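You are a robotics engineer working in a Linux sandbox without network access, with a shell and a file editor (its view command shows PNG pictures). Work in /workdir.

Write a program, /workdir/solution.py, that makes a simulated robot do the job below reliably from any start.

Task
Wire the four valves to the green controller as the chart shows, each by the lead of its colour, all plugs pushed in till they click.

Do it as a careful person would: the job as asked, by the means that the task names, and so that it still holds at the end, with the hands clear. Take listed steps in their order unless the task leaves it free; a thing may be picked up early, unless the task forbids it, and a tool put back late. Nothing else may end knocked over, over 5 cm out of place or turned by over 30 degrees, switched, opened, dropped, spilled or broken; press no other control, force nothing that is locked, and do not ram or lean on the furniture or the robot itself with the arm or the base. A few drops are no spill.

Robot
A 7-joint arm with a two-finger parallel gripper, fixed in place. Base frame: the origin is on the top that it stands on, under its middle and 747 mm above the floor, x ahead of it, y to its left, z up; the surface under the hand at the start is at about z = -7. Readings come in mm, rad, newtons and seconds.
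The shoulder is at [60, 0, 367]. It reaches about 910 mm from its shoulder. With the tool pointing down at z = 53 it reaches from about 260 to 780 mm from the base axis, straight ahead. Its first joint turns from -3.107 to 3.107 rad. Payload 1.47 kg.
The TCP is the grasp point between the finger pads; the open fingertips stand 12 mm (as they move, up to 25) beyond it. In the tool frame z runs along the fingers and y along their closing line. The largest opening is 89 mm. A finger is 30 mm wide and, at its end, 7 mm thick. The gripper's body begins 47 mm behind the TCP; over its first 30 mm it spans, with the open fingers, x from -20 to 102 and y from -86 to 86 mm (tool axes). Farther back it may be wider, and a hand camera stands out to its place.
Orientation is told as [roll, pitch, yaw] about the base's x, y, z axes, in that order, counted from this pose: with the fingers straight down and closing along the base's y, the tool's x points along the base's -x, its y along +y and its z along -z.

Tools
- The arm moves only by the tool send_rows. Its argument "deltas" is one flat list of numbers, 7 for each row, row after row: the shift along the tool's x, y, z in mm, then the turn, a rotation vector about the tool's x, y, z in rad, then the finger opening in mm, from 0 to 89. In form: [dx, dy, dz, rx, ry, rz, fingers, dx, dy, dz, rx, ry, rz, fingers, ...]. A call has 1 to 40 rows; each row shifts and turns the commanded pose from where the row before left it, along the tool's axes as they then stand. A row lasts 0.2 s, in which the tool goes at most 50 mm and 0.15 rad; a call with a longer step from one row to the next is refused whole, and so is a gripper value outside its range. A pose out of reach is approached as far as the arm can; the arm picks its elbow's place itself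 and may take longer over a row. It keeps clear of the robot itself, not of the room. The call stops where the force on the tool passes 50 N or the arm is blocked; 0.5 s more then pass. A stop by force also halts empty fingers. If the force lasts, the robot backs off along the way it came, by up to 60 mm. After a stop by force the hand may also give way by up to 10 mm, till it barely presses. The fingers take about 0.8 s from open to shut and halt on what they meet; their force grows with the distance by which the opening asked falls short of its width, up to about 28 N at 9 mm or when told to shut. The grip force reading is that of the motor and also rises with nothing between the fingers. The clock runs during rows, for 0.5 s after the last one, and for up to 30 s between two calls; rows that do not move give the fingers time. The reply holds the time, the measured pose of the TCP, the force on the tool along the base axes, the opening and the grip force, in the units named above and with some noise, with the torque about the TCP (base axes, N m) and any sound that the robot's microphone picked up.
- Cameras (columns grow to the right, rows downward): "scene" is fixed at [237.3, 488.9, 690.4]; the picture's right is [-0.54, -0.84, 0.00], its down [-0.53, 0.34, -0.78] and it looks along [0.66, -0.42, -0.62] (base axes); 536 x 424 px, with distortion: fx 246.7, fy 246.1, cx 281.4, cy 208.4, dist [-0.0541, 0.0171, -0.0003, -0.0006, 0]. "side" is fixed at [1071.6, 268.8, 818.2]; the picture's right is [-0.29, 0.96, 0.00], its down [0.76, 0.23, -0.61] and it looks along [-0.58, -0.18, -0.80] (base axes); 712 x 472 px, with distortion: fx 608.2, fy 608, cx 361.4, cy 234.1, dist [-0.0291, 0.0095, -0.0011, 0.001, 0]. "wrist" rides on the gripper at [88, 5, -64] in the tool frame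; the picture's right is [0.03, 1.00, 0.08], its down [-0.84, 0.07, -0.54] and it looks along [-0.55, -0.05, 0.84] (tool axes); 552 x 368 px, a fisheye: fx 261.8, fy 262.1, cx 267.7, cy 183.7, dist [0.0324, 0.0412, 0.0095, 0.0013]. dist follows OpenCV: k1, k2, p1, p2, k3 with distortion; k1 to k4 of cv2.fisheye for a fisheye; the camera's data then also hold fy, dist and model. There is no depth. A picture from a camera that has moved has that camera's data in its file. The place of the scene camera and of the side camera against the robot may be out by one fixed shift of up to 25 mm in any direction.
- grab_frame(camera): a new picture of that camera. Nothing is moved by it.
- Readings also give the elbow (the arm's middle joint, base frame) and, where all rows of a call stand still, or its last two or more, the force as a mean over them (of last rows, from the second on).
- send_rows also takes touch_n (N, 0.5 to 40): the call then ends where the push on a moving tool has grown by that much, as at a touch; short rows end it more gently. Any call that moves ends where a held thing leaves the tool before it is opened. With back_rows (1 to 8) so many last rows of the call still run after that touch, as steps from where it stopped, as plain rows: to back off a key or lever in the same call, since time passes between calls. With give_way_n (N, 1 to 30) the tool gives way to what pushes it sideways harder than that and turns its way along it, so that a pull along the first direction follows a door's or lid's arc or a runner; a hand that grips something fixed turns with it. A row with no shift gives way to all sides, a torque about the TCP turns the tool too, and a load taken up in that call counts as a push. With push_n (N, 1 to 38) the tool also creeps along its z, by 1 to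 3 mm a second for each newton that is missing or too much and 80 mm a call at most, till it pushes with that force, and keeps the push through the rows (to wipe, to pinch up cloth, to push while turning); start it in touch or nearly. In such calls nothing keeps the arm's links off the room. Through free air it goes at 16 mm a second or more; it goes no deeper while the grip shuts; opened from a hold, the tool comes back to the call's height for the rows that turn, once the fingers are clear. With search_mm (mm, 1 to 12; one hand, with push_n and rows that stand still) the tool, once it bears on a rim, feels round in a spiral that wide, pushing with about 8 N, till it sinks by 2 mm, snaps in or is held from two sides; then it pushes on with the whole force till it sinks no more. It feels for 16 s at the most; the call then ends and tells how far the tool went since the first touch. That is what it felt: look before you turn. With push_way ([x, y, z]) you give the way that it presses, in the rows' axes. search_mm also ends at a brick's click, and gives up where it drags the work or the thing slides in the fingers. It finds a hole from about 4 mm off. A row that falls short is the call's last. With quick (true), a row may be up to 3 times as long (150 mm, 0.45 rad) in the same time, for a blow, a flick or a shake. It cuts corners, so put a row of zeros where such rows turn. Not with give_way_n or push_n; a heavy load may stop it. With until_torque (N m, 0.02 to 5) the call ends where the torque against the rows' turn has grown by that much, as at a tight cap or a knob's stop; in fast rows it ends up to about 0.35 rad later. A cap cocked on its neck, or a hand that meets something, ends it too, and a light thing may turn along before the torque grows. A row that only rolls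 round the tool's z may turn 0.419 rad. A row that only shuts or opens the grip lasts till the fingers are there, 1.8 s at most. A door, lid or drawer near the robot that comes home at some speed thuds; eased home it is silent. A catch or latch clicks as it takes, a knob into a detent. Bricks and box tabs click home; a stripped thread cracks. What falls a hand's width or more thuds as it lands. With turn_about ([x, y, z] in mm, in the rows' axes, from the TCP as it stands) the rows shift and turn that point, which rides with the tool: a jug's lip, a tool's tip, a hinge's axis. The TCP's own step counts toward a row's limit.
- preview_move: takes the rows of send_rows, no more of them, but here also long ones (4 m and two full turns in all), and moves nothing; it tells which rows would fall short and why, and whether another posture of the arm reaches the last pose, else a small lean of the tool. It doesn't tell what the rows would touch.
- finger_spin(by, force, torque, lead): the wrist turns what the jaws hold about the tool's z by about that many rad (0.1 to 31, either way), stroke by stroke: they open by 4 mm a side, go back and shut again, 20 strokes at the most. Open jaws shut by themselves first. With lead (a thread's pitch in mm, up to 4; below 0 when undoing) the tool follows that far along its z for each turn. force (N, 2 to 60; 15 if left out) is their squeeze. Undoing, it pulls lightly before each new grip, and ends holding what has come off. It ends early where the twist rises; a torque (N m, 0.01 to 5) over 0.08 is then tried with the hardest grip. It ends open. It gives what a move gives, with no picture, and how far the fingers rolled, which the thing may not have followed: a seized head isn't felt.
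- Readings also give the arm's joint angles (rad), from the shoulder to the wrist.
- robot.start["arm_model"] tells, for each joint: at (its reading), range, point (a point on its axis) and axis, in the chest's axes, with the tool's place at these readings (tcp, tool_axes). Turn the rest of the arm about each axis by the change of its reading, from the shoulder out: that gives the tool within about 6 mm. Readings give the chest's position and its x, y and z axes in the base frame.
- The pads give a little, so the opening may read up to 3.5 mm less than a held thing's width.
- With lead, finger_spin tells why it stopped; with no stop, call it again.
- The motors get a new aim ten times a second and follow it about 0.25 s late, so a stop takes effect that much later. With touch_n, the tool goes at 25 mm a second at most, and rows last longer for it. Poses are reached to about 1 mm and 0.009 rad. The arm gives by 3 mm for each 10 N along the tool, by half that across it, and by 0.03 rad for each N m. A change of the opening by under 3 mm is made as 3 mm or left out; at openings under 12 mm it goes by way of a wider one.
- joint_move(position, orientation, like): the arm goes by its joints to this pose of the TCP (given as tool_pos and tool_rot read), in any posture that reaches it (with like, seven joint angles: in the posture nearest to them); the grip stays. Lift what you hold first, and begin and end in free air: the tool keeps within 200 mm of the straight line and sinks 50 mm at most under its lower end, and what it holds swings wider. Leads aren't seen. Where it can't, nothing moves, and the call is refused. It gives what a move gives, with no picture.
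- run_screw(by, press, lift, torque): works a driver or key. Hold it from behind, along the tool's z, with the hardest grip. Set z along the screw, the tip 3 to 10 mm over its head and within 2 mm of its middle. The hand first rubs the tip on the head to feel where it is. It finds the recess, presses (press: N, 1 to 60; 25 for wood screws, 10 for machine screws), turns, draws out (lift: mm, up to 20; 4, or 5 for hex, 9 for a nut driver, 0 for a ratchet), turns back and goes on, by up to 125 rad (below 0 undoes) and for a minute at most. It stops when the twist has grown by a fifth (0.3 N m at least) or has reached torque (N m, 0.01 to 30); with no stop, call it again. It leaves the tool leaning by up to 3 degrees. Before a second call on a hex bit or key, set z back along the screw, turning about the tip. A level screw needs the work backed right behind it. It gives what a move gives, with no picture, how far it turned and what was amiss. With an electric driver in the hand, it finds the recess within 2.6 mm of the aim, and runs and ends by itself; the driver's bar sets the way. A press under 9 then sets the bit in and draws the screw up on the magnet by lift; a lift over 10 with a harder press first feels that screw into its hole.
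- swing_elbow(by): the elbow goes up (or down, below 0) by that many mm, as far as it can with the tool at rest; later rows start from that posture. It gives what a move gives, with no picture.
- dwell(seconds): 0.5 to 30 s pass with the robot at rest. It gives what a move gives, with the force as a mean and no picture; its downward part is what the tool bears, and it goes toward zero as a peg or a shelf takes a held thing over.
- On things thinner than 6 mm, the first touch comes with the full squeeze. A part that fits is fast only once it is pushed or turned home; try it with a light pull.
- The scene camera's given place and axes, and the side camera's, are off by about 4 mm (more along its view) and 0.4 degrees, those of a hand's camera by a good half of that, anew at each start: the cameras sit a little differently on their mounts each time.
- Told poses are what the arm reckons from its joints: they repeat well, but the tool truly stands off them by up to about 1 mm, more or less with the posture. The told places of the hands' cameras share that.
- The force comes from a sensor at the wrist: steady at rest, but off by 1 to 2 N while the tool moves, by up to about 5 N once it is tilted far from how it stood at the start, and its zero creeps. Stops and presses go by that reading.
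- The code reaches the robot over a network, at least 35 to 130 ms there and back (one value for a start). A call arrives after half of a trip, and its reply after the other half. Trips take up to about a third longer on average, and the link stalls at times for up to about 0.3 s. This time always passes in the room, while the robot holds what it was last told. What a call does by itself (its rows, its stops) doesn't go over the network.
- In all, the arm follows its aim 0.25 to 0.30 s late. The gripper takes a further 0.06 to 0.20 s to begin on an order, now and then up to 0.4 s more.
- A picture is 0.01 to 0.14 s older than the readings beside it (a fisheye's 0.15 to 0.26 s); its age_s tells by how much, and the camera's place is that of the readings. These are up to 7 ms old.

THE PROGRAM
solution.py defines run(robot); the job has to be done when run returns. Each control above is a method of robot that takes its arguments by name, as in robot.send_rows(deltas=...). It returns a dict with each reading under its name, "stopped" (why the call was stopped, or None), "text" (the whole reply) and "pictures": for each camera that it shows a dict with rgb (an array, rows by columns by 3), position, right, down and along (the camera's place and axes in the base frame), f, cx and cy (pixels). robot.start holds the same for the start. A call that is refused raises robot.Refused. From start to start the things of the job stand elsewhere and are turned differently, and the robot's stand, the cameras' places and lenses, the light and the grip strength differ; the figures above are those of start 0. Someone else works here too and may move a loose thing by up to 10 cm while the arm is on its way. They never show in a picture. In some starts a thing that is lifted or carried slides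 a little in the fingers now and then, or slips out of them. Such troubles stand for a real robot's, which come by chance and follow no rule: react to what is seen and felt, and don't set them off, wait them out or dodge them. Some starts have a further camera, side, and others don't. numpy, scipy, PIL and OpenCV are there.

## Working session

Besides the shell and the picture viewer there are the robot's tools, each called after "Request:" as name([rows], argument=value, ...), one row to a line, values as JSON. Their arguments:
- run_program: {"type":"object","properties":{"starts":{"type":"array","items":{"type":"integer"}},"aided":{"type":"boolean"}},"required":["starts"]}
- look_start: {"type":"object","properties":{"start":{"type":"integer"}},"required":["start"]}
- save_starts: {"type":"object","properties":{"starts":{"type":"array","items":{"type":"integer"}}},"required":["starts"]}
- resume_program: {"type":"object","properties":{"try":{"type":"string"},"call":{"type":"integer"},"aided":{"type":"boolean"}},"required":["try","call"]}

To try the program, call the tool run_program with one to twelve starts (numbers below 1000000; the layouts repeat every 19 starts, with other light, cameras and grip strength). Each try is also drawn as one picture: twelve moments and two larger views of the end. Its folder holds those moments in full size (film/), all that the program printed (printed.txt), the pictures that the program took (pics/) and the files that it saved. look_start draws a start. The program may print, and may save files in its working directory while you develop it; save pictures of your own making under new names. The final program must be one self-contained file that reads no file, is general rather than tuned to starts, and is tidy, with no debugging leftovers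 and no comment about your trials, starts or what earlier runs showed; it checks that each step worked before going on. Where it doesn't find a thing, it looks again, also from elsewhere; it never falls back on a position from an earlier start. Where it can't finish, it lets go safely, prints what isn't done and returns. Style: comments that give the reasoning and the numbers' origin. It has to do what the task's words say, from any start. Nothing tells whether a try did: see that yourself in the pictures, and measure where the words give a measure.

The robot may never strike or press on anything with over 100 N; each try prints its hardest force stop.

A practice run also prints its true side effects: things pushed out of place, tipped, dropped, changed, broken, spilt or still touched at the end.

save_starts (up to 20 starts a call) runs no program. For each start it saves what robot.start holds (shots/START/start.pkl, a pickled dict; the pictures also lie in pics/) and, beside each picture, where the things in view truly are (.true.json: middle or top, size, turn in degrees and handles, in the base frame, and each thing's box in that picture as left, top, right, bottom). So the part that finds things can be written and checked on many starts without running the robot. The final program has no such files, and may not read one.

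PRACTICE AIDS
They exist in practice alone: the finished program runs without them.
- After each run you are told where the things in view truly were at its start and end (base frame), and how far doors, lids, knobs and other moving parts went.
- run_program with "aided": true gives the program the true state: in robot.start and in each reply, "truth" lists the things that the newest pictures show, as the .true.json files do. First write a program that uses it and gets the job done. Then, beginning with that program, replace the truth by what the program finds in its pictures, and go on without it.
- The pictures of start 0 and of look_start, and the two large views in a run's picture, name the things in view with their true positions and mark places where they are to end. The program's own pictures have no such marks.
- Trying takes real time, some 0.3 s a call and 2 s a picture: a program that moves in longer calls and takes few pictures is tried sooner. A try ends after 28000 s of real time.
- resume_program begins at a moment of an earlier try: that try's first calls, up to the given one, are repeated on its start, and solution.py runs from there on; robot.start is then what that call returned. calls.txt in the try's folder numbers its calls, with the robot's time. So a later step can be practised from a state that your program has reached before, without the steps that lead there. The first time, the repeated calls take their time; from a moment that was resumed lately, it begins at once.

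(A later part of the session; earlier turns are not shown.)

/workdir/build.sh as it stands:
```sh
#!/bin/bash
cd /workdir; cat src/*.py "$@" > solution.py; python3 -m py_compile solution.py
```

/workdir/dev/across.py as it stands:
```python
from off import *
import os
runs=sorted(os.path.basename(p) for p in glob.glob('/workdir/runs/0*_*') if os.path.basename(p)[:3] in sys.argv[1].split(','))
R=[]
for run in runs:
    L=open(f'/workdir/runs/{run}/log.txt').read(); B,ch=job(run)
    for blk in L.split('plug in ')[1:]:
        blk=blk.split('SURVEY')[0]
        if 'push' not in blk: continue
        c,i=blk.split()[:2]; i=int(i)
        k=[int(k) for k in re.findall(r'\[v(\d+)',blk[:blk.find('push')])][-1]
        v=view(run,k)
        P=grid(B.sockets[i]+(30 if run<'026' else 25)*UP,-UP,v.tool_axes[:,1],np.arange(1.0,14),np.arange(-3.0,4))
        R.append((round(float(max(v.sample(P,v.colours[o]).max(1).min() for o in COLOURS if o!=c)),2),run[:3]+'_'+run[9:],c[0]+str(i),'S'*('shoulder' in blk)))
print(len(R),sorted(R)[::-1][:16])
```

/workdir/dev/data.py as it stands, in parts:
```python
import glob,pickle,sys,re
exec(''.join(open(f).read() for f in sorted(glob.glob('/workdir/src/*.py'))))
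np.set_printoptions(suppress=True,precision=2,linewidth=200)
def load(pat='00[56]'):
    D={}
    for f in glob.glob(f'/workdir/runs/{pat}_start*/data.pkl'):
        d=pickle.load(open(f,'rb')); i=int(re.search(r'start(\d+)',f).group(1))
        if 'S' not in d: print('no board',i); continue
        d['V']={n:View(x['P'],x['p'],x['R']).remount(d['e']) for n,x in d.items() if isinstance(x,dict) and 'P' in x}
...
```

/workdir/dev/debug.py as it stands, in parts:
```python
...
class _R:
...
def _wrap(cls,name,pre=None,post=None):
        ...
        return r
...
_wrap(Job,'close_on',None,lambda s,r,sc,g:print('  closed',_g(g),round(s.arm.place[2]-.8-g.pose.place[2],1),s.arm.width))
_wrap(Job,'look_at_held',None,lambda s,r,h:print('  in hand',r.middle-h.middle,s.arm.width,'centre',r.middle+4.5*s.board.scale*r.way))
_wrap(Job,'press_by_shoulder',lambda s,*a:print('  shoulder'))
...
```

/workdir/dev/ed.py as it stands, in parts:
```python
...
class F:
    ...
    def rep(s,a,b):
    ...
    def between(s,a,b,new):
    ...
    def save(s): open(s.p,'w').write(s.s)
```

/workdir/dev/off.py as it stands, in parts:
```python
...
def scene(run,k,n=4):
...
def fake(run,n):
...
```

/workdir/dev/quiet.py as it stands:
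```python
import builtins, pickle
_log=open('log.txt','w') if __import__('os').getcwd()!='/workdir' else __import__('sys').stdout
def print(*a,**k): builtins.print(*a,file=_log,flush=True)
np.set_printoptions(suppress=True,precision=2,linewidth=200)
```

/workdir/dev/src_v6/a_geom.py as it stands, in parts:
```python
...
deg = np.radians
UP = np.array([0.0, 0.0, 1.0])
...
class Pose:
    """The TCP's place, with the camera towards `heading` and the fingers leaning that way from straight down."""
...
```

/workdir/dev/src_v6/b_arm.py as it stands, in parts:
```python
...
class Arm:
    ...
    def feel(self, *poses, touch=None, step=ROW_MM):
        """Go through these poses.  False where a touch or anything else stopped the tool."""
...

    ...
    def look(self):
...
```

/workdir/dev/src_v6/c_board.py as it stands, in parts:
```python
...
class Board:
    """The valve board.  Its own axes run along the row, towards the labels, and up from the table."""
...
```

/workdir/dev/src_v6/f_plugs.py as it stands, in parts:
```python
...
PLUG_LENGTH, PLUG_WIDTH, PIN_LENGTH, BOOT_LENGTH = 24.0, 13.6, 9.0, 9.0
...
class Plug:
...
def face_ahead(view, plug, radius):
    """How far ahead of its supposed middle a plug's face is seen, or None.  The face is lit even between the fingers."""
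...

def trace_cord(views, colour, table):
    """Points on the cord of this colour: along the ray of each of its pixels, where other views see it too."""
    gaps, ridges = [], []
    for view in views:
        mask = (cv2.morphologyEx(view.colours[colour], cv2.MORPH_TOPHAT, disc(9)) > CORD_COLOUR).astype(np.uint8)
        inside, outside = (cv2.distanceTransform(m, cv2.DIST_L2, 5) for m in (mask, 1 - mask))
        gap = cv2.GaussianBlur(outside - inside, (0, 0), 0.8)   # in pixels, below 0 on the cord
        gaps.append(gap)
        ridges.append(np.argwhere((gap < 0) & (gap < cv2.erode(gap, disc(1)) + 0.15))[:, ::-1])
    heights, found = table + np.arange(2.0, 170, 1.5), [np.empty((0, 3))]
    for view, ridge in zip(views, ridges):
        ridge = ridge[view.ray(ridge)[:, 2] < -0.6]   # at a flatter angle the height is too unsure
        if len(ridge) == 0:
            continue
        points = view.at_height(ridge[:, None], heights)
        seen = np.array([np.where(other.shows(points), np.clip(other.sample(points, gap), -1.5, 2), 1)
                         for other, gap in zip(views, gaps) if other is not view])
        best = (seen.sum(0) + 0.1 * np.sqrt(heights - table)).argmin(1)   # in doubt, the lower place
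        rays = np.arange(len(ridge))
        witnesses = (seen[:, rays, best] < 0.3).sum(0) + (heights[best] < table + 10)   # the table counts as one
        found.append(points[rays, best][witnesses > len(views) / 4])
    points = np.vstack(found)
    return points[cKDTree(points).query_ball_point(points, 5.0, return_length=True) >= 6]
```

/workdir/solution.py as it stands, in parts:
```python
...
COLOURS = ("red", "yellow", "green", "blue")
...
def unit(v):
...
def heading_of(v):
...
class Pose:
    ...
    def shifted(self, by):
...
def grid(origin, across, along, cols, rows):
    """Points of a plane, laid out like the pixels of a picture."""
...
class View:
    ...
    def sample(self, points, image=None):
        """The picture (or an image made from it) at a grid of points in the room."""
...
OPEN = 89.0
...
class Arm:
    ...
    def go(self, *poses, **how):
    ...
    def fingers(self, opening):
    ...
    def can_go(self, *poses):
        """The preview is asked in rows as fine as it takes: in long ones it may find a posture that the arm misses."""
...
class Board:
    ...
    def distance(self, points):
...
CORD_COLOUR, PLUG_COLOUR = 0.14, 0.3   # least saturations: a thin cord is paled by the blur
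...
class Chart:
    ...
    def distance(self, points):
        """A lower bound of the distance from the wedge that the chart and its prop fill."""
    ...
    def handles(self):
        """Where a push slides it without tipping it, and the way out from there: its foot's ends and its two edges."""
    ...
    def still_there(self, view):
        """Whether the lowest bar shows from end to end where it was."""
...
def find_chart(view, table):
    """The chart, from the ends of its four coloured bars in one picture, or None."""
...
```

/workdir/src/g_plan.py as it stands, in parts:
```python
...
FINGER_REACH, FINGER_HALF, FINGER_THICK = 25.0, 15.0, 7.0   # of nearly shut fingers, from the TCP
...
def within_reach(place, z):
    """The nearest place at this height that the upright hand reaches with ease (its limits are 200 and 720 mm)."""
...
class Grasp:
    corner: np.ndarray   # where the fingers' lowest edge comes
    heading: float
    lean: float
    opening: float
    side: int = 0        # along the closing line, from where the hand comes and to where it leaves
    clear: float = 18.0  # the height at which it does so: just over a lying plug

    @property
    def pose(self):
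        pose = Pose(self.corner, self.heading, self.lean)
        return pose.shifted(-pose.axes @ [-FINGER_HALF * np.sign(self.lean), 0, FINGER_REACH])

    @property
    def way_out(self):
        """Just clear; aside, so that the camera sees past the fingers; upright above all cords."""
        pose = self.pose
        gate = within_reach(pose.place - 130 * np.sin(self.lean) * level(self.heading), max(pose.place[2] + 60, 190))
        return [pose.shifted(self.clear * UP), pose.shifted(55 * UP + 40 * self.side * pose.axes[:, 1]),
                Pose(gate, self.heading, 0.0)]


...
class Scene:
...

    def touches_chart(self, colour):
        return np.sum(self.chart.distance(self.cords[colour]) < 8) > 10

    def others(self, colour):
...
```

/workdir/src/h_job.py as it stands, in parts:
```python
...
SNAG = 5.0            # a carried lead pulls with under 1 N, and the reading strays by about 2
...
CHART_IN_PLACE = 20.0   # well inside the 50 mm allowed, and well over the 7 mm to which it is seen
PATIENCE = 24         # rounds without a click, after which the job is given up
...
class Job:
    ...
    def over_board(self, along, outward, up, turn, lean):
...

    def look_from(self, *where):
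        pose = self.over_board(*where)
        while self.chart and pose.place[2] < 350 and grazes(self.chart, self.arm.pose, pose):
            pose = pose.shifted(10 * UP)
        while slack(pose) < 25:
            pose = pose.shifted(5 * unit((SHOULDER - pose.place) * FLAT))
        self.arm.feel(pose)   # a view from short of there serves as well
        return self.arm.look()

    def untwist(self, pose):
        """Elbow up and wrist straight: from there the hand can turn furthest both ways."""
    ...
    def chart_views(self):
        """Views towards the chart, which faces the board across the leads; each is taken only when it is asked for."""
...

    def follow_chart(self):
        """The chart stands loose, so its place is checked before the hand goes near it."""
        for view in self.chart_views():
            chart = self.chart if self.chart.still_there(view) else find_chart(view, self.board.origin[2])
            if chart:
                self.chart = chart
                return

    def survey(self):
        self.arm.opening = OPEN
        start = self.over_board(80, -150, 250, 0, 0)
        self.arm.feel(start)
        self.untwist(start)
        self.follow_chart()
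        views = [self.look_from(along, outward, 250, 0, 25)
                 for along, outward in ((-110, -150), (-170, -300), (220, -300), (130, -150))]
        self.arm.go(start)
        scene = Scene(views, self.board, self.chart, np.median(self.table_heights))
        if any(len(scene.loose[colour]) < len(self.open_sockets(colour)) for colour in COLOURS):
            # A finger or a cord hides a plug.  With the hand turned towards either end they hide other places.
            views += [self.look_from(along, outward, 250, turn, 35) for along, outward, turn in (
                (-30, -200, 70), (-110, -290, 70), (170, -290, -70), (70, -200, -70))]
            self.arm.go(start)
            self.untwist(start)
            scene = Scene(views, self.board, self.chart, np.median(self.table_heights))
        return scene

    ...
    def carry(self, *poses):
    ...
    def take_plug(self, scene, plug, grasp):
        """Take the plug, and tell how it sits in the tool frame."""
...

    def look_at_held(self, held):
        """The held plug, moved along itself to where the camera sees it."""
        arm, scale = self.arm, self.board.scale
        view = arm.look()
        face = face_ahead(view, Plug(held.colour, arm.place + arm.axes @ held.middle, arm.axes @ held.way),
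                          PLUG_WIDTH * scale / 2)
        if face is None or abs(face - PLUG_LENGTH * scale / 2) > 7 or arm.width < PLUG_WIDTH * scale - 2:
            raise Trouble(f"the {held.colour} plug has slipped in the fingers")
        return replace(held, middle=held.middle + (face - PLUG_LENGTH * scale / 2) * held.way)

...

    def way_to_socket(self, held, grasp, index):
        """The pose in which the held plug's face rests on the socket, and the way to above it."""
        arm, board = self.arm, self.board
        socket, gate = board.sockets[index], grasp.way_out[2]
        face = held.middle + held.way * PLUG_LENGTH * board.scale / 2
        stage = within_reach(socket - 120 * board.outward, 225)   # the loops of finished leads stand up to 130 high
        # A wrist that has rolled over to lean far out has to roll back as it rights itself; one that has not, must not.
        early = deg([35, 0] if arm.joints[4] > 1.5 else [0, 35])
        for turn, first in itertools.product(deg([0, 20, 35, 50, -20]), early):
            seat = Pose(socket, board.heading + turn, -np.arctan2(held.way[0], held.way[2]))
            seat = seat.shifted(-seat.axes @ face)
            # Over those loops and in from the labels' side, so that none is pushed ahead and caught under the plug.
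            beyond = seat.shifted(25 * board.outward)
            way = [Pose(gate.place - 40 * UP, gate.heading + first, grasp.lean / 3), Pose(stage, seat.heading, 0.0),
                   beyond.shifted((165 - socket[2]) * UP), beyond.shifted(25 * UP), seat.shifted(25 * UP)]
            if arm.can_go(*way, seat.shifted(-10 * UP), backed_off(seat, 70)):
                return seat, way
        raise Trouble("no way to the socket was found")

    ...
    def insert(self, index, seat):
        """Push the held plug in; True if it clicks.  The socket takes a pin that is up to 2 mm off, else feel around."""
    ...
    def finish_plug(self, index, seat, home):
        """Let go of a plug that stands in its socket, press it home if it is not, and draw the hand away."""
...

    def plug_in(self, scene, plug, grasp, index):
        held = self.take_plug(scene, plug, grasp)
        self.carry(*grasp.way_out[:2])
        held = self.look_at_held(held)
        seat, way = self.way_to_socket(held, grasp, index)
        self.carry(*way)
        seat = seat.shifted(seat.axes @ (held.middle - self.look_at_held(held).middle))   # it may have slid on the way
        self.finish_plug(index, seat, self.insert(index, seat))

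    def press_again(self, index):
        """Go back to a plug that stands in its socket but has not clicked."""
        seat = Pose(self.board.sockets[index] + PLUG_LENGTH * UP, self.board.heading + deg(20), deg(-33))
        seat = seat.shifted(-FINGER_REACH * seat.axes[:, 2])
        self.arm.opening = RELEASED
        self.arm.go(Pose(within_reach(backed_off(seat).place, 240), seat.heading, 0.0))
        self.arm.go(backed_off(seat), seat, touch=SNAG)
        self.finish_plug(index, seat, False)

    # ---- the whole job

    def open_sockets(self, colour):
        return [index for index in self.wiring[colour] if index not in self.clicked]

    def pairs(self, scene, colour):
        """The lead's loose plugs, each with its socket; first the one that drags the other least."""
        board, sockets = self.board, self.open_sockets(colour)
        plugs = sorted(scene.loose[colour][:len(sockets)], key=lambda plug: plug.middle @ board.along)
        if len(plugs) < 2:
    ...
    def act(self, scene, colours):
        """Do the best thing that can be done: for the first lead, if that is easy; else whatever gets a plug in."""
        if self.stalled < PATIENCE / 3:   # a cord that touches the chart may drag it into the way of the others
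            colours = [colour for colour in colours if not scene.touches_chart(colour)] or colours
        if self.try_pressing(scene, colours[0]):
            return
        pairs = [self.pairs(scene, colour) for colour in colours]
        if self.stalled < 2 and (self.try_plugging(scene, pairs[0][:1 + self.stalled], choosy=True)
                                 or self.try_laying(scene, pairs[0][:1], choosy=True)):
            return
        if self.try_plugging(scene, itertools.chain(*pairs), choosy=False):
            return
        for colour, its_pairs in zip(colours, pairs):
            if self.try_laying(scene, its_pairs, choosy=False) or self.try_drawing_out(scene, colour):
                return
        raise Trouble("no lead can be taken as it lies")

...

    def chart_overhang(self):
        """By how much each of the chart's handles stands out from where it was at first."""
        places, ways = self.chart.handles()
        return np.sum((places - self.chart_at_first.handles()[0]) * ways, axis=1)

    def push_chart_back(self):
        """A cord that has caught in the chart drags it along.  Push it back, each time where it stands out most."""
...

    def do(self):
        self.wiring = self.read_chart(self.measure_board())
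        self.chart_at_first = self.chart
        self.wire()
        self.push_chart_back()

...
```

View /tmp/m.png

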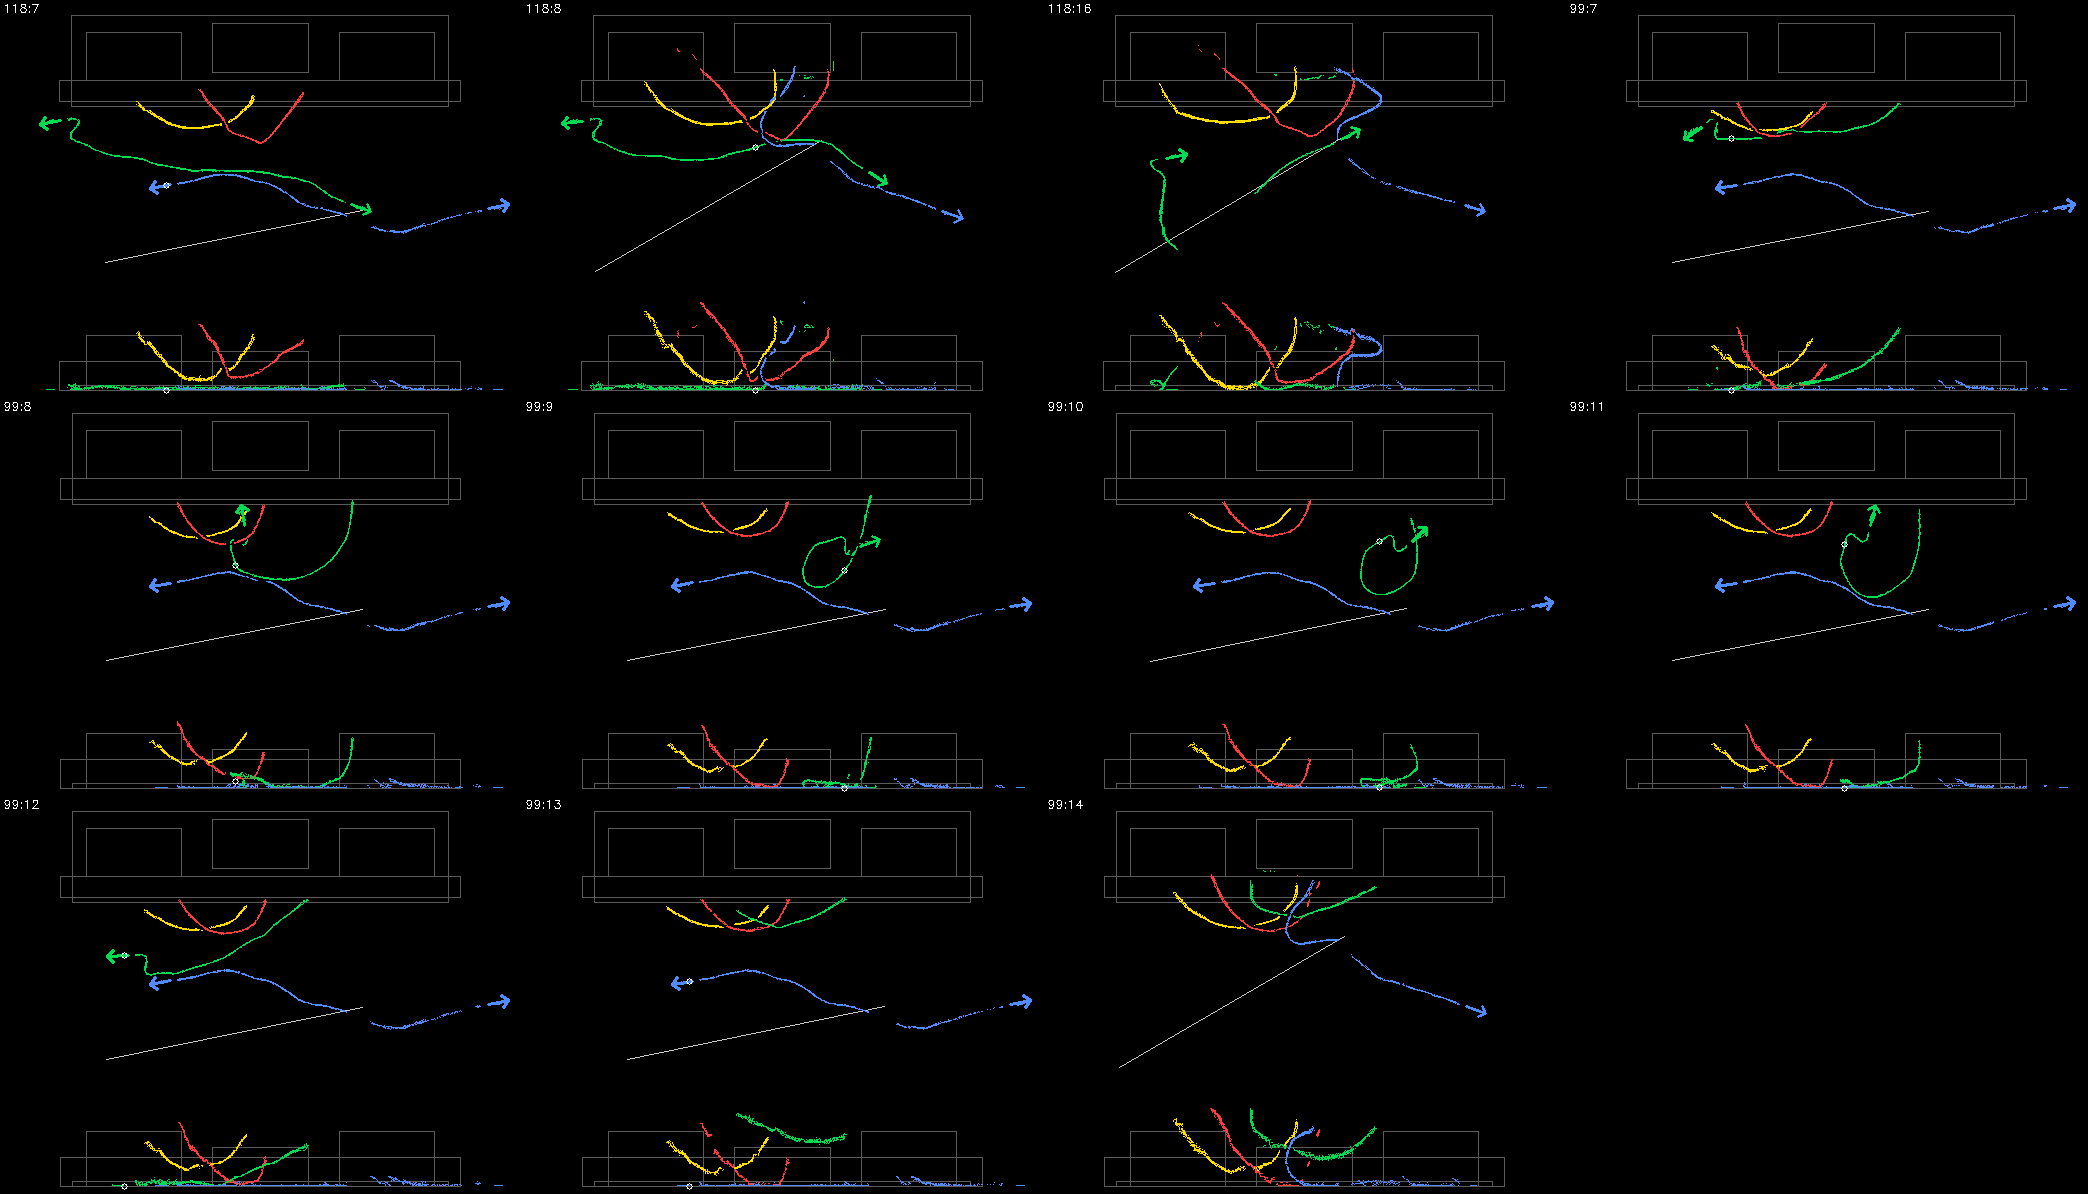

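```bash
cd /workdir/dev && sed -i 's/np.arange(1.0,14),np.arange(-3.0,4)/np.arange(1.0,9),np.arange(-3.0,4)/' across.py && python3 across.py 011,012,013,014,015,021,025,026; python3 off.py 2 0.8 026_start99:-1,0
```

```text
348 [(0.73, '014_23', 'b4', ''), (0.72, '026_52', 'r5', 'S'), (0.71, '025_80', 'b4', 'S'), (0.71, '021_42', 'b4', ''), (0.7, '014_31', 'b4', 'S'), (0.31, '015_28', 'r5', ''), (0.28, '014_32', 'g2', ''), (0.28, '013_22', 'r5', ''), (0.26, '015_28', 'y3', ''), (0.18, '013_22', 'y0', ''), (0.17, '015_20', 'r5', ''), (0.14, '015_28', 'b4', ''), (0.12, '015_28', 'r1', ''), (0.07, '015_25', 'b4', ''), (0.06, '025_43', 'y0', ''), (0.06, '014_48', 'y3', '')]
```

View /tmp/m.png

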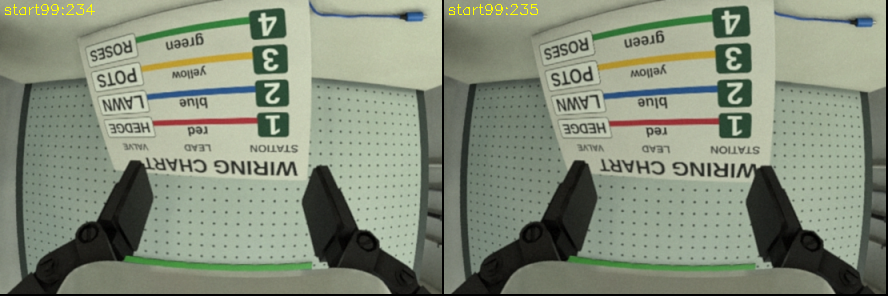

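```bash
cd /workdir; ls dev/t_*; head -20 $(ls -t dev/t_* | head -1)
```

```text
dev/t_blue.py
dev/t_drop.py
dev/t_free.py
dev/t_pre.py
dev/t_probe.py

def run(robot):
    import pickle
    J=Job(_R(robot)); arm=J.arm; j=pickle.load(open('/workdir/runs/021_start42/job.pkl','rb'))
    J.board=Board(j['S']); arm.mount_error=j['e']; J.wiring=j['wiring']
    d=pickle.load(open('/workdir/runs/021_start42/v009.pkl','rb')); v=View(d['P'],d['p'],d['R']).remount(d['e'])
    J.chart=J.chart_at_first=find_chart(v,J.board.origin[2])
    try: J.push_chart_back()
    except Trouble as t: print(t); J.let_go()
```

```bash
cd /workdir && cat > dev/t_unhook.py <<'E'

def run(robot):
    J=Job(_R(robot)); arm=J.arm; j=pickle.load(open('/workdir/runs/026_start52/job.pkl','rb'))
    B=J.board=Board(j['S']); arm.mount_error=j['e']; arm.opening=0.0
    p=arm.pose; arm.look()
    out=lambda o,u,lean=None: Pose(p.place+o*B.outward+u*UP,p.heading,p.lean if lean is None else deg(lean))
    for q in ([out(25,0),out(25,84)],[out(-200,114,0)],[out(25,84)],[out(25,0),out(0,0)]):
        arm.feel(*q,touch=SNAG); arm.look()
E
./build.sh dev/quiet.py dev/debug.py dev/t_unhook.py
```

```text
(no output)
```

Request:
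resume_program(try="026_start52", call=438)

```text
start 52: the simulator could not run this start; take another
```

```bash
cd /workdir/dev && python3 off.py 3 0.8 $(ls ../runs | tail -1):1,2,3,4,5
```

```text
(no output)
```

View /tmp/m.png

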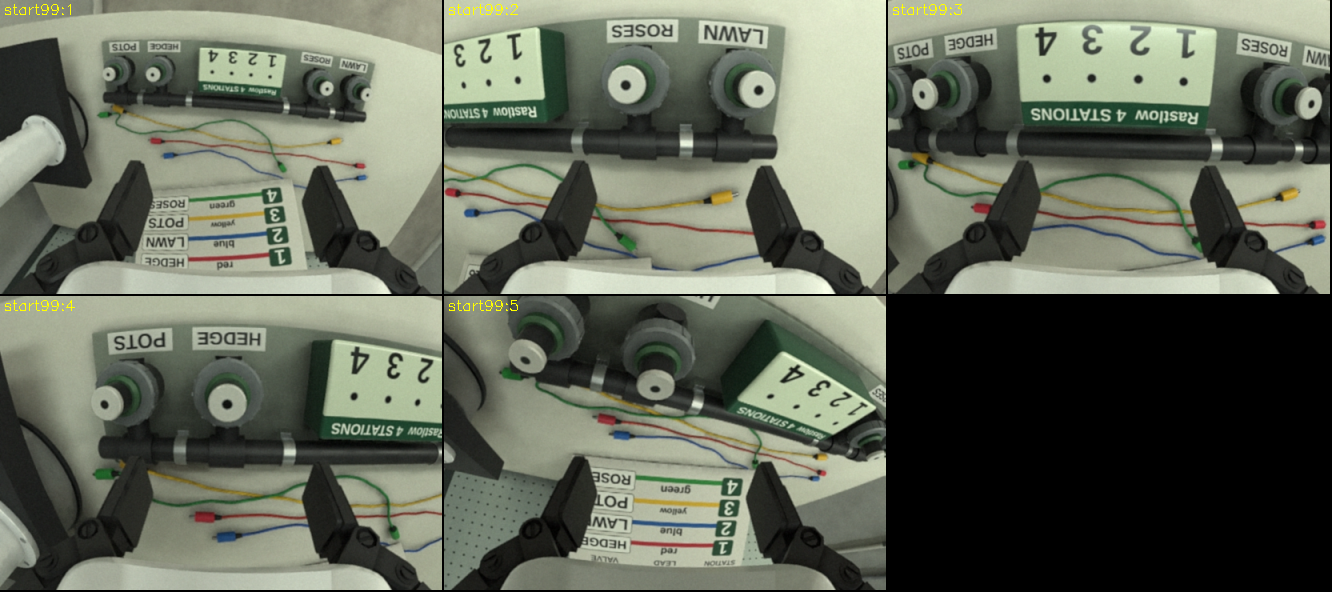

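```bash
cd /workdir && grep -n "\[v70 " runs/014_start31/log.txt; grep -n "\[v101 " runs/025_start80/log.txt; ls runs | tail -3; sed -i 's/026_start52/014_start31/' dev/t_unhook.py; ./build.sh dev/quiet.py dev/debug.py dev/t_unhook.py
```

```text
273:    [v70 call 566] true blue plug [-4.3  0.2 29.4] tilt 3
249:    [v101 call 597]
026_start50
026_start52
026_start99
```

Request:
resume_program(try="014_start31", call=564)

```text
start 31: the program ran to its end; ended at 1045 s after 14 calls; force stops 0; side effects: wi blue lead b is still touched; wi red lead is still touched; picture: runs/028_start31/film.png
truly, at the start (base frame, mm): red lead middle [437.0, 52.0, -1.0]; red plug middle [709.0, 44.0, 3.0], turned 74.0 degrees; red plug middle [207.0, -44.0, 3.0], turned -18.0 degrees; blue lead middle [579.0, -5.0, -1.0]; blue plug middle [860.0, 33.0, 3.0], turned -79.0 degrees; blue plug middle [298.0, -52.0, 3.0], turned 100.0 degrees; yellow lead middle [561.0, 67.0, -2.0]; yellow plug middle [837.0, 89.0, 3.0], turned 94.0 degrees; yellow plug middle [287.0, 37.0, 3.0], turned -83.0 degrees; green lead middle [518.0, 4.0, -1.0]; green plug middle [787.0, -38.0, 3.0], turned -121.0 degrees; green plug middle [240.0, -36.0, 3.0], turned 98.0 degrees; wiring chart middle [464.0, -203.0, 119.0], turned -164.0 degrees
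truly, at the end (base frame, mm): red lead middle [387.0, 137.0, 53.0]; red plug middle [542.0, 205.0, 65.0], turned 117.0 degrees; red plug middle [275.0, 147.0, 14.0], turned -174.0 degrees; blue lead middle [627.0, 86.0, 46.0]; blue plug middle [874.0, 32.0, 3.0], turned 80.0 degrees; blue plug middle [505.0, 204.0, 95.0], turned 95.0 degrees; yellow lead middle [390.0, 126.0, 63.0]; yellow plug middle [471.0, 199.0, 65.0], turned -87.0 degrees; yellow plug middle [245.0, 175.0, 90.0], turned -122.0 degrees; green lead middle [517.0, 4.0, -1.0]; green plug middle [787.0, -38.0, 3.0], turned -122.0 degrees; green plug middle [240.0, -37.0, 3.0], turned 100.0 degrees; wiring chart middle [464.0, -203.0, 119.0], turned -164.0 degrees
```

```bash
cd /workdir/dev && python3 off.py 3 0.8 028_start31:1,2,3,4,5
```

```text
(no output)
```

View /tmp/m.png

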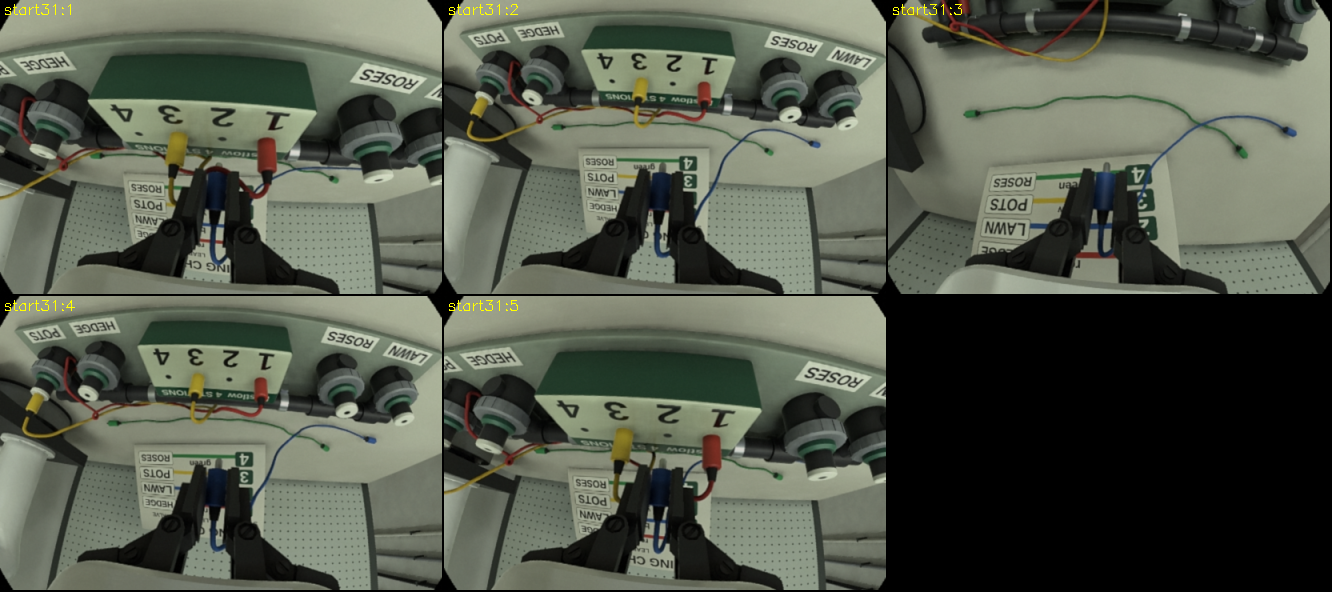

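```bash
cd /workdir/dev && cat > e1.py <<'E'
from ed import F
F('src/f_plugs.py').rep('''def trace_cord(views''','''def cord_hides_pin(view, plug):
    """Whether another lead crosses in front of a plug's pin.  Where one passes behind it, the grey pin breaks its colour."""
    side = unit(np.cross(plug.way, view.origin - plug.middle))
    pin = grid(plug.middle, plug.way, side, PLUG_LENGTH / 2 + np.arange(1.5, PIN_LENGTH), np.arange(-3.0, 4))
    return any(view.sample(pin, view.colours[other]).max(1).min() > 1.5 * PLUG_COLOUR
               for other in COLOURS if other != plug.colour)


def trace_cord(views''').save()
F('src/g_plan.py').rep('''    def touches_chart(self, colour):
        return np.sum(self.chart.distance(self.cords[colour]) < 8) > 10
''','''    def caught_in_chart(self):
        """The lead of which most lies at or under the chart's foot, or None if that is only a few stray points."""
        counts = {colour: np.sum(self.chart.distance(cord) < 5) for colour, cord in self.cords.items()}
        return max(counts, key=counts.get) if max(counts.values()) > 10 else None
''').save()
F('src/h_job.py').between('''    def follow_chart(self):''','''        views = [self.look_from(along, outward, 250, 0, 25)''','''    def follow_chart(self):
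        """The chart stands loose, so its place is checked before the hand goes near it."""
        self.arm.opening = OPEN
        self.arm.feel(self.middle)
        self.untwist(self.middle)
        for view in self.chart_views():
            chart = self.chart if self.chart.still_there(view) else find_chart(view, self.board.origin[2])
            if chart:
                self.chart = chart
                return

    def survey(self):
        self.keep_chart_in_place()
''').rep('''(130, -150))]
        self.arm.go(start)''','''(130, -150))]
        self.arm.go(self.middle)''').rep('''            self.arm.go(start)
            self.untwist(start)''','''            self.arm.go(self.middle)
            self.untwist(self.middle)''').rep('''    def look_from(self''','''    @property
    def middle(self):
        """High over the leads: where each round begins."""
        return self.over_board(80, -150, 250, 0, 0)

    def look_from(self''').between('''    def look_at_held(self''','''        if face is None or''','''    def in_room(self, held):
        return Plug(held.colour, self.arm.place + self.arm.axes @ held.middle, self.arm.axes @ held.way)

    def as_seen(self, held, view):
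        """The held plug, moved along itself to where the camera sees it."""
        arm, scale = self.arm, self.board.scale
        face = face_ahead(view, self.in_room(held), PLUG_WIDTH * scale / 2)
''').between('''    def way_to_socket(self''','''        # A wrist that has rolled''','''    def way_in(self, seat, index, higher=0.0):
        """Finished leads loop 150 mm out from the board and 130 high.  The way keeps outside them, then goes over
        them and comes in from the labels' side, so that none is pushed ahead and ends up under the plug."""
        socket, outward = self.board.sockets[index], self.board.outward
        beyond = seat.shifted((25 + higher / 3) * outward)
        return [Pose(within_reach(socket - 200 * outward, 225 + higher), seat.heading, 0.0),
                beyond.shifted((165 + higher - socket[2]) * UP), beyond.shifted(25 * UP), seat.shifted(25 * UP)]

    def way_to_socket(self, held, grasp, index):
        """The pose in which the held plug's face rests on the socket, and the way to above it."""
        arm, board = self.arm, self.board
        socket, gate = board.sockets[index], grasp.way_out[2]
        face = held.middle + held.way * PLUG_LENGTH * board.scale / 2
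''').between('''            # Over those loops and in''','''            if arm.can_go(*way, seat''','''            way = [Pose(gate.place - 40 * UP, gate.heading + first, grasp.lean / 3), *self.way_in(seat, index)]
''').between('''    def plug_in(self''','''    def press_again(self''','''    def look_with_pin_clear(self, held, seat, index):
        """A view from over the socket.  If a loop has caught on the pin after all, go back and come in higher."""
        view, back = self.arm.look(), self.way_in(seat, index)[-2::-1]
        for higher in (50, 100):
            again = back + self.way_in(seat, index, higher)
            if cord_hides_pin(view, self.in_room(held)) and self.arm.can_go(*again):
                self.arm.go(*again, touch=SNAG)
                view = self.arm.look()
        return view

    def plug_in(self, scene, plug, grasp, index):
        held = self.take_plug(scene, plug, grasp)
        self.carry(*grasp.way_out[:2])
        held = self.as_seen(held, self.arm.look())
        seat, way = self.way_to_socket(held, grasp, index)
        self.carry(*way)
        slid = self.as_seen(held, self.look_with_pin_clear(held, seat, index)).middle - held.middle
        seat = seat.shifted(-seat.axes @ slid)
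        self.finish_plug(index, seat, self.insert(index, seat))

''').rep('''        if self.stalled < PATIENCE / 3:   # a cord that touches the chart may drag it into the way of the others
            colours = [colour for colour in colours if not scene.touches_chart(colour)] or colours
''','''        if self.stalled < PATIENCE / 3:   # a cord that is caught in the chart would drag that over the others
            colours = [colour for colour in colours if colour != scene.caught_in_chart()] or colours
''').between('''    def chart_overhang(self):''','''    def do(self):''','').rep('''    # ---- the whole job
''','''    # ---- keeping the chart in its place

    def chart_overhang(self):
        """By how much each of the chart's handles stands out from where it was at first."""
        places, ways = self.chart.handles()
        return np.sum((places - self.chart_at_first.handles()[0]) * ways, axis=1)

    def push_chart(self, place, out, by):
        """Push with the side of the shut fingers.  False if the chart, which slides at under 2 N, is held fast."""
        arm, front = self.arm, self.chart.front
        # The camera points along the foot, or forward from an edge: clear of both the chart and the valves.
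        heading = heading_of(-self.chart.right if out @ front > 0.5 else front)
        start = Pose(place + 30 * out + FINGER_REACH * UP, heading, 0.0)
        above = start.shifted(120 * UP + 20 * front)
        high = replace(start, place=within_reach(start.place + 60 * front, 310))
        arm.opening = 0.0
        arm.go(high, above)
        arm.go(start, touch=SNAG)
        # Slowly, or the first knock would pass for a stop.
        slid = arm.feel(start.shifted((FINGER_THICK - 30 - by) * out), touch=2 * SNAG, step=1.5)
        arm.go(arm.pose.shifted(15 * out), above, touch=SNAG)
        arm.go(high)
        return slid

    def keep_chart_in_place(self):
        """A cord that has caught in the chart drags it along.  Push it back, each time where it stands out most."""
        self.follow_chart()
        for _ in range(6):
            overhang, place, out = max(zip(self.chart_overhang(), *self.chart.handles()), key=lambda entry: entry[0])
            if overhang < CHART_IN_PLACE:
                return
            slid = self.push_chart(place, out, min(overhang, 70))   # it turns as it goes
            self.follow_chart()
            if not slid:
                return

    # ---- the whole job
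''').rep('''        self.push_chart_back()''','''        self.keep_chart_in_place()''').save()
F('dev/debug.py').rep("_wrap(Job,'look_at_held',None,lambda s,r,h:","_wrap(Job,'push_chart',None,lambda s,r,p,o,b:print('free: push',round(b),r))\n_chp=cord_hides_pin\ndef cord_hides_pin(*a):\n    r=_chp(*a)\n    if r: print('free: HOOKED')\n    return r\n_wrap(Job,'as_seen',None,lambda s,r,h,v:").save()
E
python3 e1.py; python3 - <<'E'
from off import *
for run,ns in (('026_start118',(0,7,)),('026_start99',(3,12)),('025_start61',(0,5,6)),('025_start80',(0,3))):
  for n in ns:
    J,sc,t=fake(run,n); print(run,n,{c[0]:int(np.sum(sc.chart.distance(sc.cords[c])<5)) for c in COLOURS})
E
cd ..; ./build.sh dev/quiet.py dev/debug.py; python3 -m pyflakes solution.py 2>&1 | head
```

```text
026_start118 0 {'r': 0, 'y': 0, 'g': 0, 'b': 35}
026_start118 7 {'r': 0, 'y': 0, 'g': 16, 'b': 42}
026_start99 3 {'r': 0, 'y': 0, 'g': 7, 'b': 33}
026_start99 12 {'r': 0, 'y': 0, 'g': 0, 'b': 29}
025_start61 0 {'r': 0, 'y': 0, 'g': 0, 'b': 44}
025_start61 5 {'r': 0, 'y': 0, 'g': 4, 'b': 48}
025_start61 6 {'r': 0, 'y': 0, 'g': 7, 'b': 41}
025_start80 0 {'r': 0, 'y': 0, 'g': 0, 'b': 26}
025_start80 3 {'r': 0, 'y': 0, 'g': 7, 'b': 34}
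python3.13: No module named pyflakes
```

Request:
run_program(starts=[137,156,71,69])

```text
start 137: the program ran to its end; ended at 1949 s after 953 calls; force stops 0; side effects: none; picture: runs/029_start137/film.png
truly, at the start (base frame, mm): red lead middle [577.0, -72.0, -5.0]; red plug middle [852.0, -107.0, 0.0], turned -93.0 degrees; red plug middle [302.0, -46.0, 0.0], turned 14.0 degrees; blue lead middle [601.0, -129.0, -3.0]; blue plug middle [872.0, -146.0, 0.0], turned -83.0 degrees; blue plug middle [330.0, -87.0, 0.0], turned 98.0 degrees; yellow lead middle [482.0, -28.0, -5.0]; yellow plug middle [754.0, -32.0, 0.0], turned -75.0 degrees; yellow plug middle [215.0, 38.0, 0.0], turned -110.0 degrees; green lead middle [400.0, -16.0, -3.0]; green plug middle [624.0, -115.0, 0.0], turned 131.0 degrees; green plug middle [173.0, 23.0, 1.0], turned 133.0 degrees; wiring chart middle [461.0, -275.0, 126.0], turned -171.0 degrees
truly, at the end (base frame, mm): red lead middle [450.0, 52.0, 66.0]; red plug middle [556.0, 123.0, 63.0], turned -94.0 degrees; red plug middle [343.0, 129.0, 89.0], turned 124.0 degrees; blue lead middle [639.0, 31.0, 80.0]; blue plug middle [751.0, 109.0, 89.0], turned -57.0 degrees; blue plug middle [520.0, 125.0, 63.0], turned 71.0 degrees; yellow lead middle [374.0, 55.0, 71.0]; yellow plug middle [484.0, 127.0, 63.0], turned -93.0 degrees; yellow plug middle [253.0, 134.0, 89.0], turned 157.0 degrees; green lead middle [509.0, 58.0, 75.0]; green plug middle [661.0, 113.0, 89.0], turned 176.0 degrees; green plug middle [448.0, 129.0, 63.0], turned 82.0 degrees; wiring chart middle [330.0, -276.0, 126.0], turned -149.0 degrees

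start 156: the program ran to its end; ended at 1857 s after 934 calls; force stops 0; side effects: pressed on shop wall east with the arm or base; picture: runs/029_start156/film.png
truly, at the start (base frame, mm): red lead middle [577.0, -72.0, -5.0]; red plug middle [852.0, -107.0, 0.0], turned -93.0 degrees; red plug middle [302.0, -46.0, 0.0], turned 14.0 degrees; blue lead middle [601.0, -129.0, -3.0]; blue plug middle [872.0, -146.0, 0.0], turned -83.0 degrees; blue plug middle [330.0, -87.0, 0.0], turned 98.0 degrees; yellow lead middle [482.0, -28.0, -5.0]; yellow plug middle [754.0, -32.0, 0.0], turned -75.0 degrees; yellow plug middle [215.0, 38.0, 0.0], turned -110.0 degrees; green lead middle [400.0, -16.0, -3.0]; green plug middle [624.0, -115.0, 0.0], turned 131.0 degrees; green plug middle [173.0, 23.0, 1.0], turned 133.0 degrees; wiring chart middle [461.0, -275.0, 126.0], turned -171.0 degrees
truly, at the end (base frame, mm): red lead middle [437.0, 55.0, 70.0]; red plug middle [556.0, 123.0, 63.0], turned -94.0 degrees; red plug middle [343.0, 129.0, 89.0], turned -23.0 degrees; blue lead middle [505.0, -45.0, 37.0]; blue plug middle [657.0, -184.0, 0.0], turned 70.0 degrees; blue plug middle [520.0, 125.0, 63.0], turned 86.0 degrees; yellow lead middle [385.0, 54.0, 80.0]; yellow plug middle [484.0, 127.0, 63.0], turned -93.0 degrees; yellow plug middle [253.0, 134.0, 89.0], turned 160.0 degrees; green lead middle [543.0, 47.0, 75.0]; green plug middle [661.0, 113.0, 89.0], turned -48.0 degrees; green plug middle [449.0, 129.0, 63.0], turned 177.0 degrees; wiring chart middle [351.0, -244.0, 126.0], turned -160.0 degrees

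start 71: the program ran to its end; ended at 1226 s after 683 calls; force stops 0; side effects: none; picture: runs/029_start71/film.png
truly, at the start (base frame, mm): red lead middle [603.0, -20.0, -2.0]; red plug middle [849.0, -57.0, 2.0], turned 114.0 degrees; red plug middle [336.0, 11.0, 2.0], turned 82.0 degrees; blue lead middle [523.0, -140.0, -3.0]; blue plug middle [803.0, -122.0, 2.0], turned -94.0 degrees; blue plug middle [280.0, -235.0, 2.0], turned 151.0 degrees; yellow lead middle [488.0, -17.0, -2.0]; yellow plug middle [760.0, -13.0, 2.0], turned 114.0 degrees; yellow plug middle [224.0, -6.0, 2.0], turned -117.0 degrees; green lead middle [481.0, -72.0, 0.0]; green plug middle [735.0, -184.0, 2.0], turned 147.0 degrees; green plug middle [210.0, -71.0, 2.0], turned -144.0 degrees
truly, at the end (base frame, mm): red lead middle [443.0, 34.0, 78.0]; red plug middle [559.0, 105.0, 65.0], turned 133.0 degrees; red plug middle [345.0, 110.0, 91.0], turned -98.0 degrees; blue lead middle [645.0, 14.0, 76.0]; blue plug middle [753.0, 92.0, 91.0], turned -57.0 degrees; blue plug middle [523.0, 107.0, 65.0], turned 78.0 degrees; yellow lead middle [394.0, 35.0, 76.0]; yellow plug middle [486.0, 109.0, 65.0], turned -125.0 degrees; yellow plug middle [256.0, 114.0, 91.0], turned 88.0 degrees; green lead middle [542.0, 22.0, 75.0]; green plug middle [664.0, 96.0, 91.0], turned -142.0 degrees; green plug middle [451.0, 110.0, 65.0], turned 87.0 degrees; wiring chart middle [600.0, -333.0, 118.0], turned -169.0 degrees

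start 69: the program ran to its end; ended at 1131 s after 620 calls; force stops 0; side effects: none; picture: runs/029_start69/film.png
truly, at the start (base frame, mm): red lead middle [437.0, 52.0, -1.0]; red plug middle [709.0, 44.0, 3.0], turned 74.0 degrees; red plug middle [207.0, -44.0, 3.0], turned -18.0 degrees; blue lead middle [579.0, -5.0, -1.0]; blue plug middle [860.0, 33.0, 3.0], turned -79.0 degrees; blue plug middle [298.0, -52.0, 3.0], turned 100.0 degrees; yellow lead middle [561.0, 67.0, -2.0]; yellow plug middle [837.0, 89.0, 3.0], turned 94.0 degrees; yellow plug middle [287.0, 37.0, 3.0], turned -83.0 degrees; green lead middle [518.0, 4.0, -1.0]; green plug middle [787.0, -38.0, 3.0], turned -121.0 degrees; green plug middle [240.0, -36.0, 3.0], turned 98.0 degrees; wiring chart middle [464.0, -203.0, 119.0], turned -164.0 degrees
truly, at the end (base frame, mm): red lead middle [426.0, 120.0, 81.0]; red plug middle [542.0, 205.0, 65.0], turned -86.0 degrees; red plug middle [333.0, 182.0, 90.0], turned 51.0 degrees; blue lead middle [635.0, 119.0, 93.0]; blue plug middle [734.0, 216.0, 90.0], turned -88.0 degrees; blue plug middle [506.0, 202.0, 65.0], turned 96.0 degrees; yellow lead middle [390.0, 120.0, 73.0]; yellow plug middle [471.0, 199.0, 65.0], turned -85.0 degrees; yellow plug middle [245.0, 175.0, 90.0], turned -134.0 degrees; green lead middle [554.0, 112.0, 91.0]; green plug middle [646.0, 209.0, 90.0], turned -87.0 degrees; green plug middle [436.0, 196.0, 64.0], turned 86.0 degrees; wiring chart middle [464.0, -203.0, 119.0], turned -164.0 degrees
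```

```bash
cd /workdir; dev/sum.sh 029
```

```text
== 029_start137
+y3|lay|+y0|part way|free: caught True call 183|shoulder|+r5|lay|+r1|+g2|lay|+g6|!the hand did not get through (None).|+g6|+b4|free: chart [-75. 56. 0.] 118|free: push 70 True|free: chart [ 30. -39. 0.] 108|free: push 57 True|free: chart [ 15. -35. 0.] 101|free: push 31 True|free: chart [28. 11. 0.] 102|lay|free: chart [-26. 56. 0.] 107|free: push 70 True|free: chart [ 22. -44. 0.] 97|lay|free: chart [-148. 29. 0.] 124|free: push 70 False|lay|free: chart [-40. -19. 0.] 129|free: push 70 False|lay|free: chart [-10. -0. 0.] 130|free: push 70 False|free: chart [ 18. -13. 0.] 125|lay|free: push 70 False|free: chart [ 15. -13. 0.] 122|+b7|F|free: push 70 False|Done|Not done: the chart stands 143 mm from its place.|
== 029_start156
+y3|lay|+y0|+r5|lay*2|+r1|+g6|!the hand did not get through (None).|+g6|lay*2|+g2|+b4|rim|free: chart [-83. 50. 0.] 118|free: push 70 True|free: chart [ 31. -39. 0.] 108|free: push 53 True|free: chart [ 14. -31. 0.] 102|free: push 39 True|free: chart [32. 12. 0.] 103|lay|free: chart [-18. 43. 0.] 113|free: push 70 True|free: chart [ 30. -41. 0.] 103|lay|free: chart [-134. 30. 0.] 110|!the arm was blocked (forearm on something outside);*22|Stopping: the arm was blocked (forearm on something outside);|Not done: these leads are not plugged in at both ends: blue.|Not done: the chart stands 104 mm from its place.|
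== 029_start69
+y3|+y0|lay|+r5|lay|+b4|+b7|lay|+r1|+g2|+g6|F|Done|
== 029_start71
+y0|+g2|+g6|+b7|lay|+b4|lay|+r5|lay|+r1|lay|+y3|part way|free: caught True call 641|shoulder|F|Done|
```

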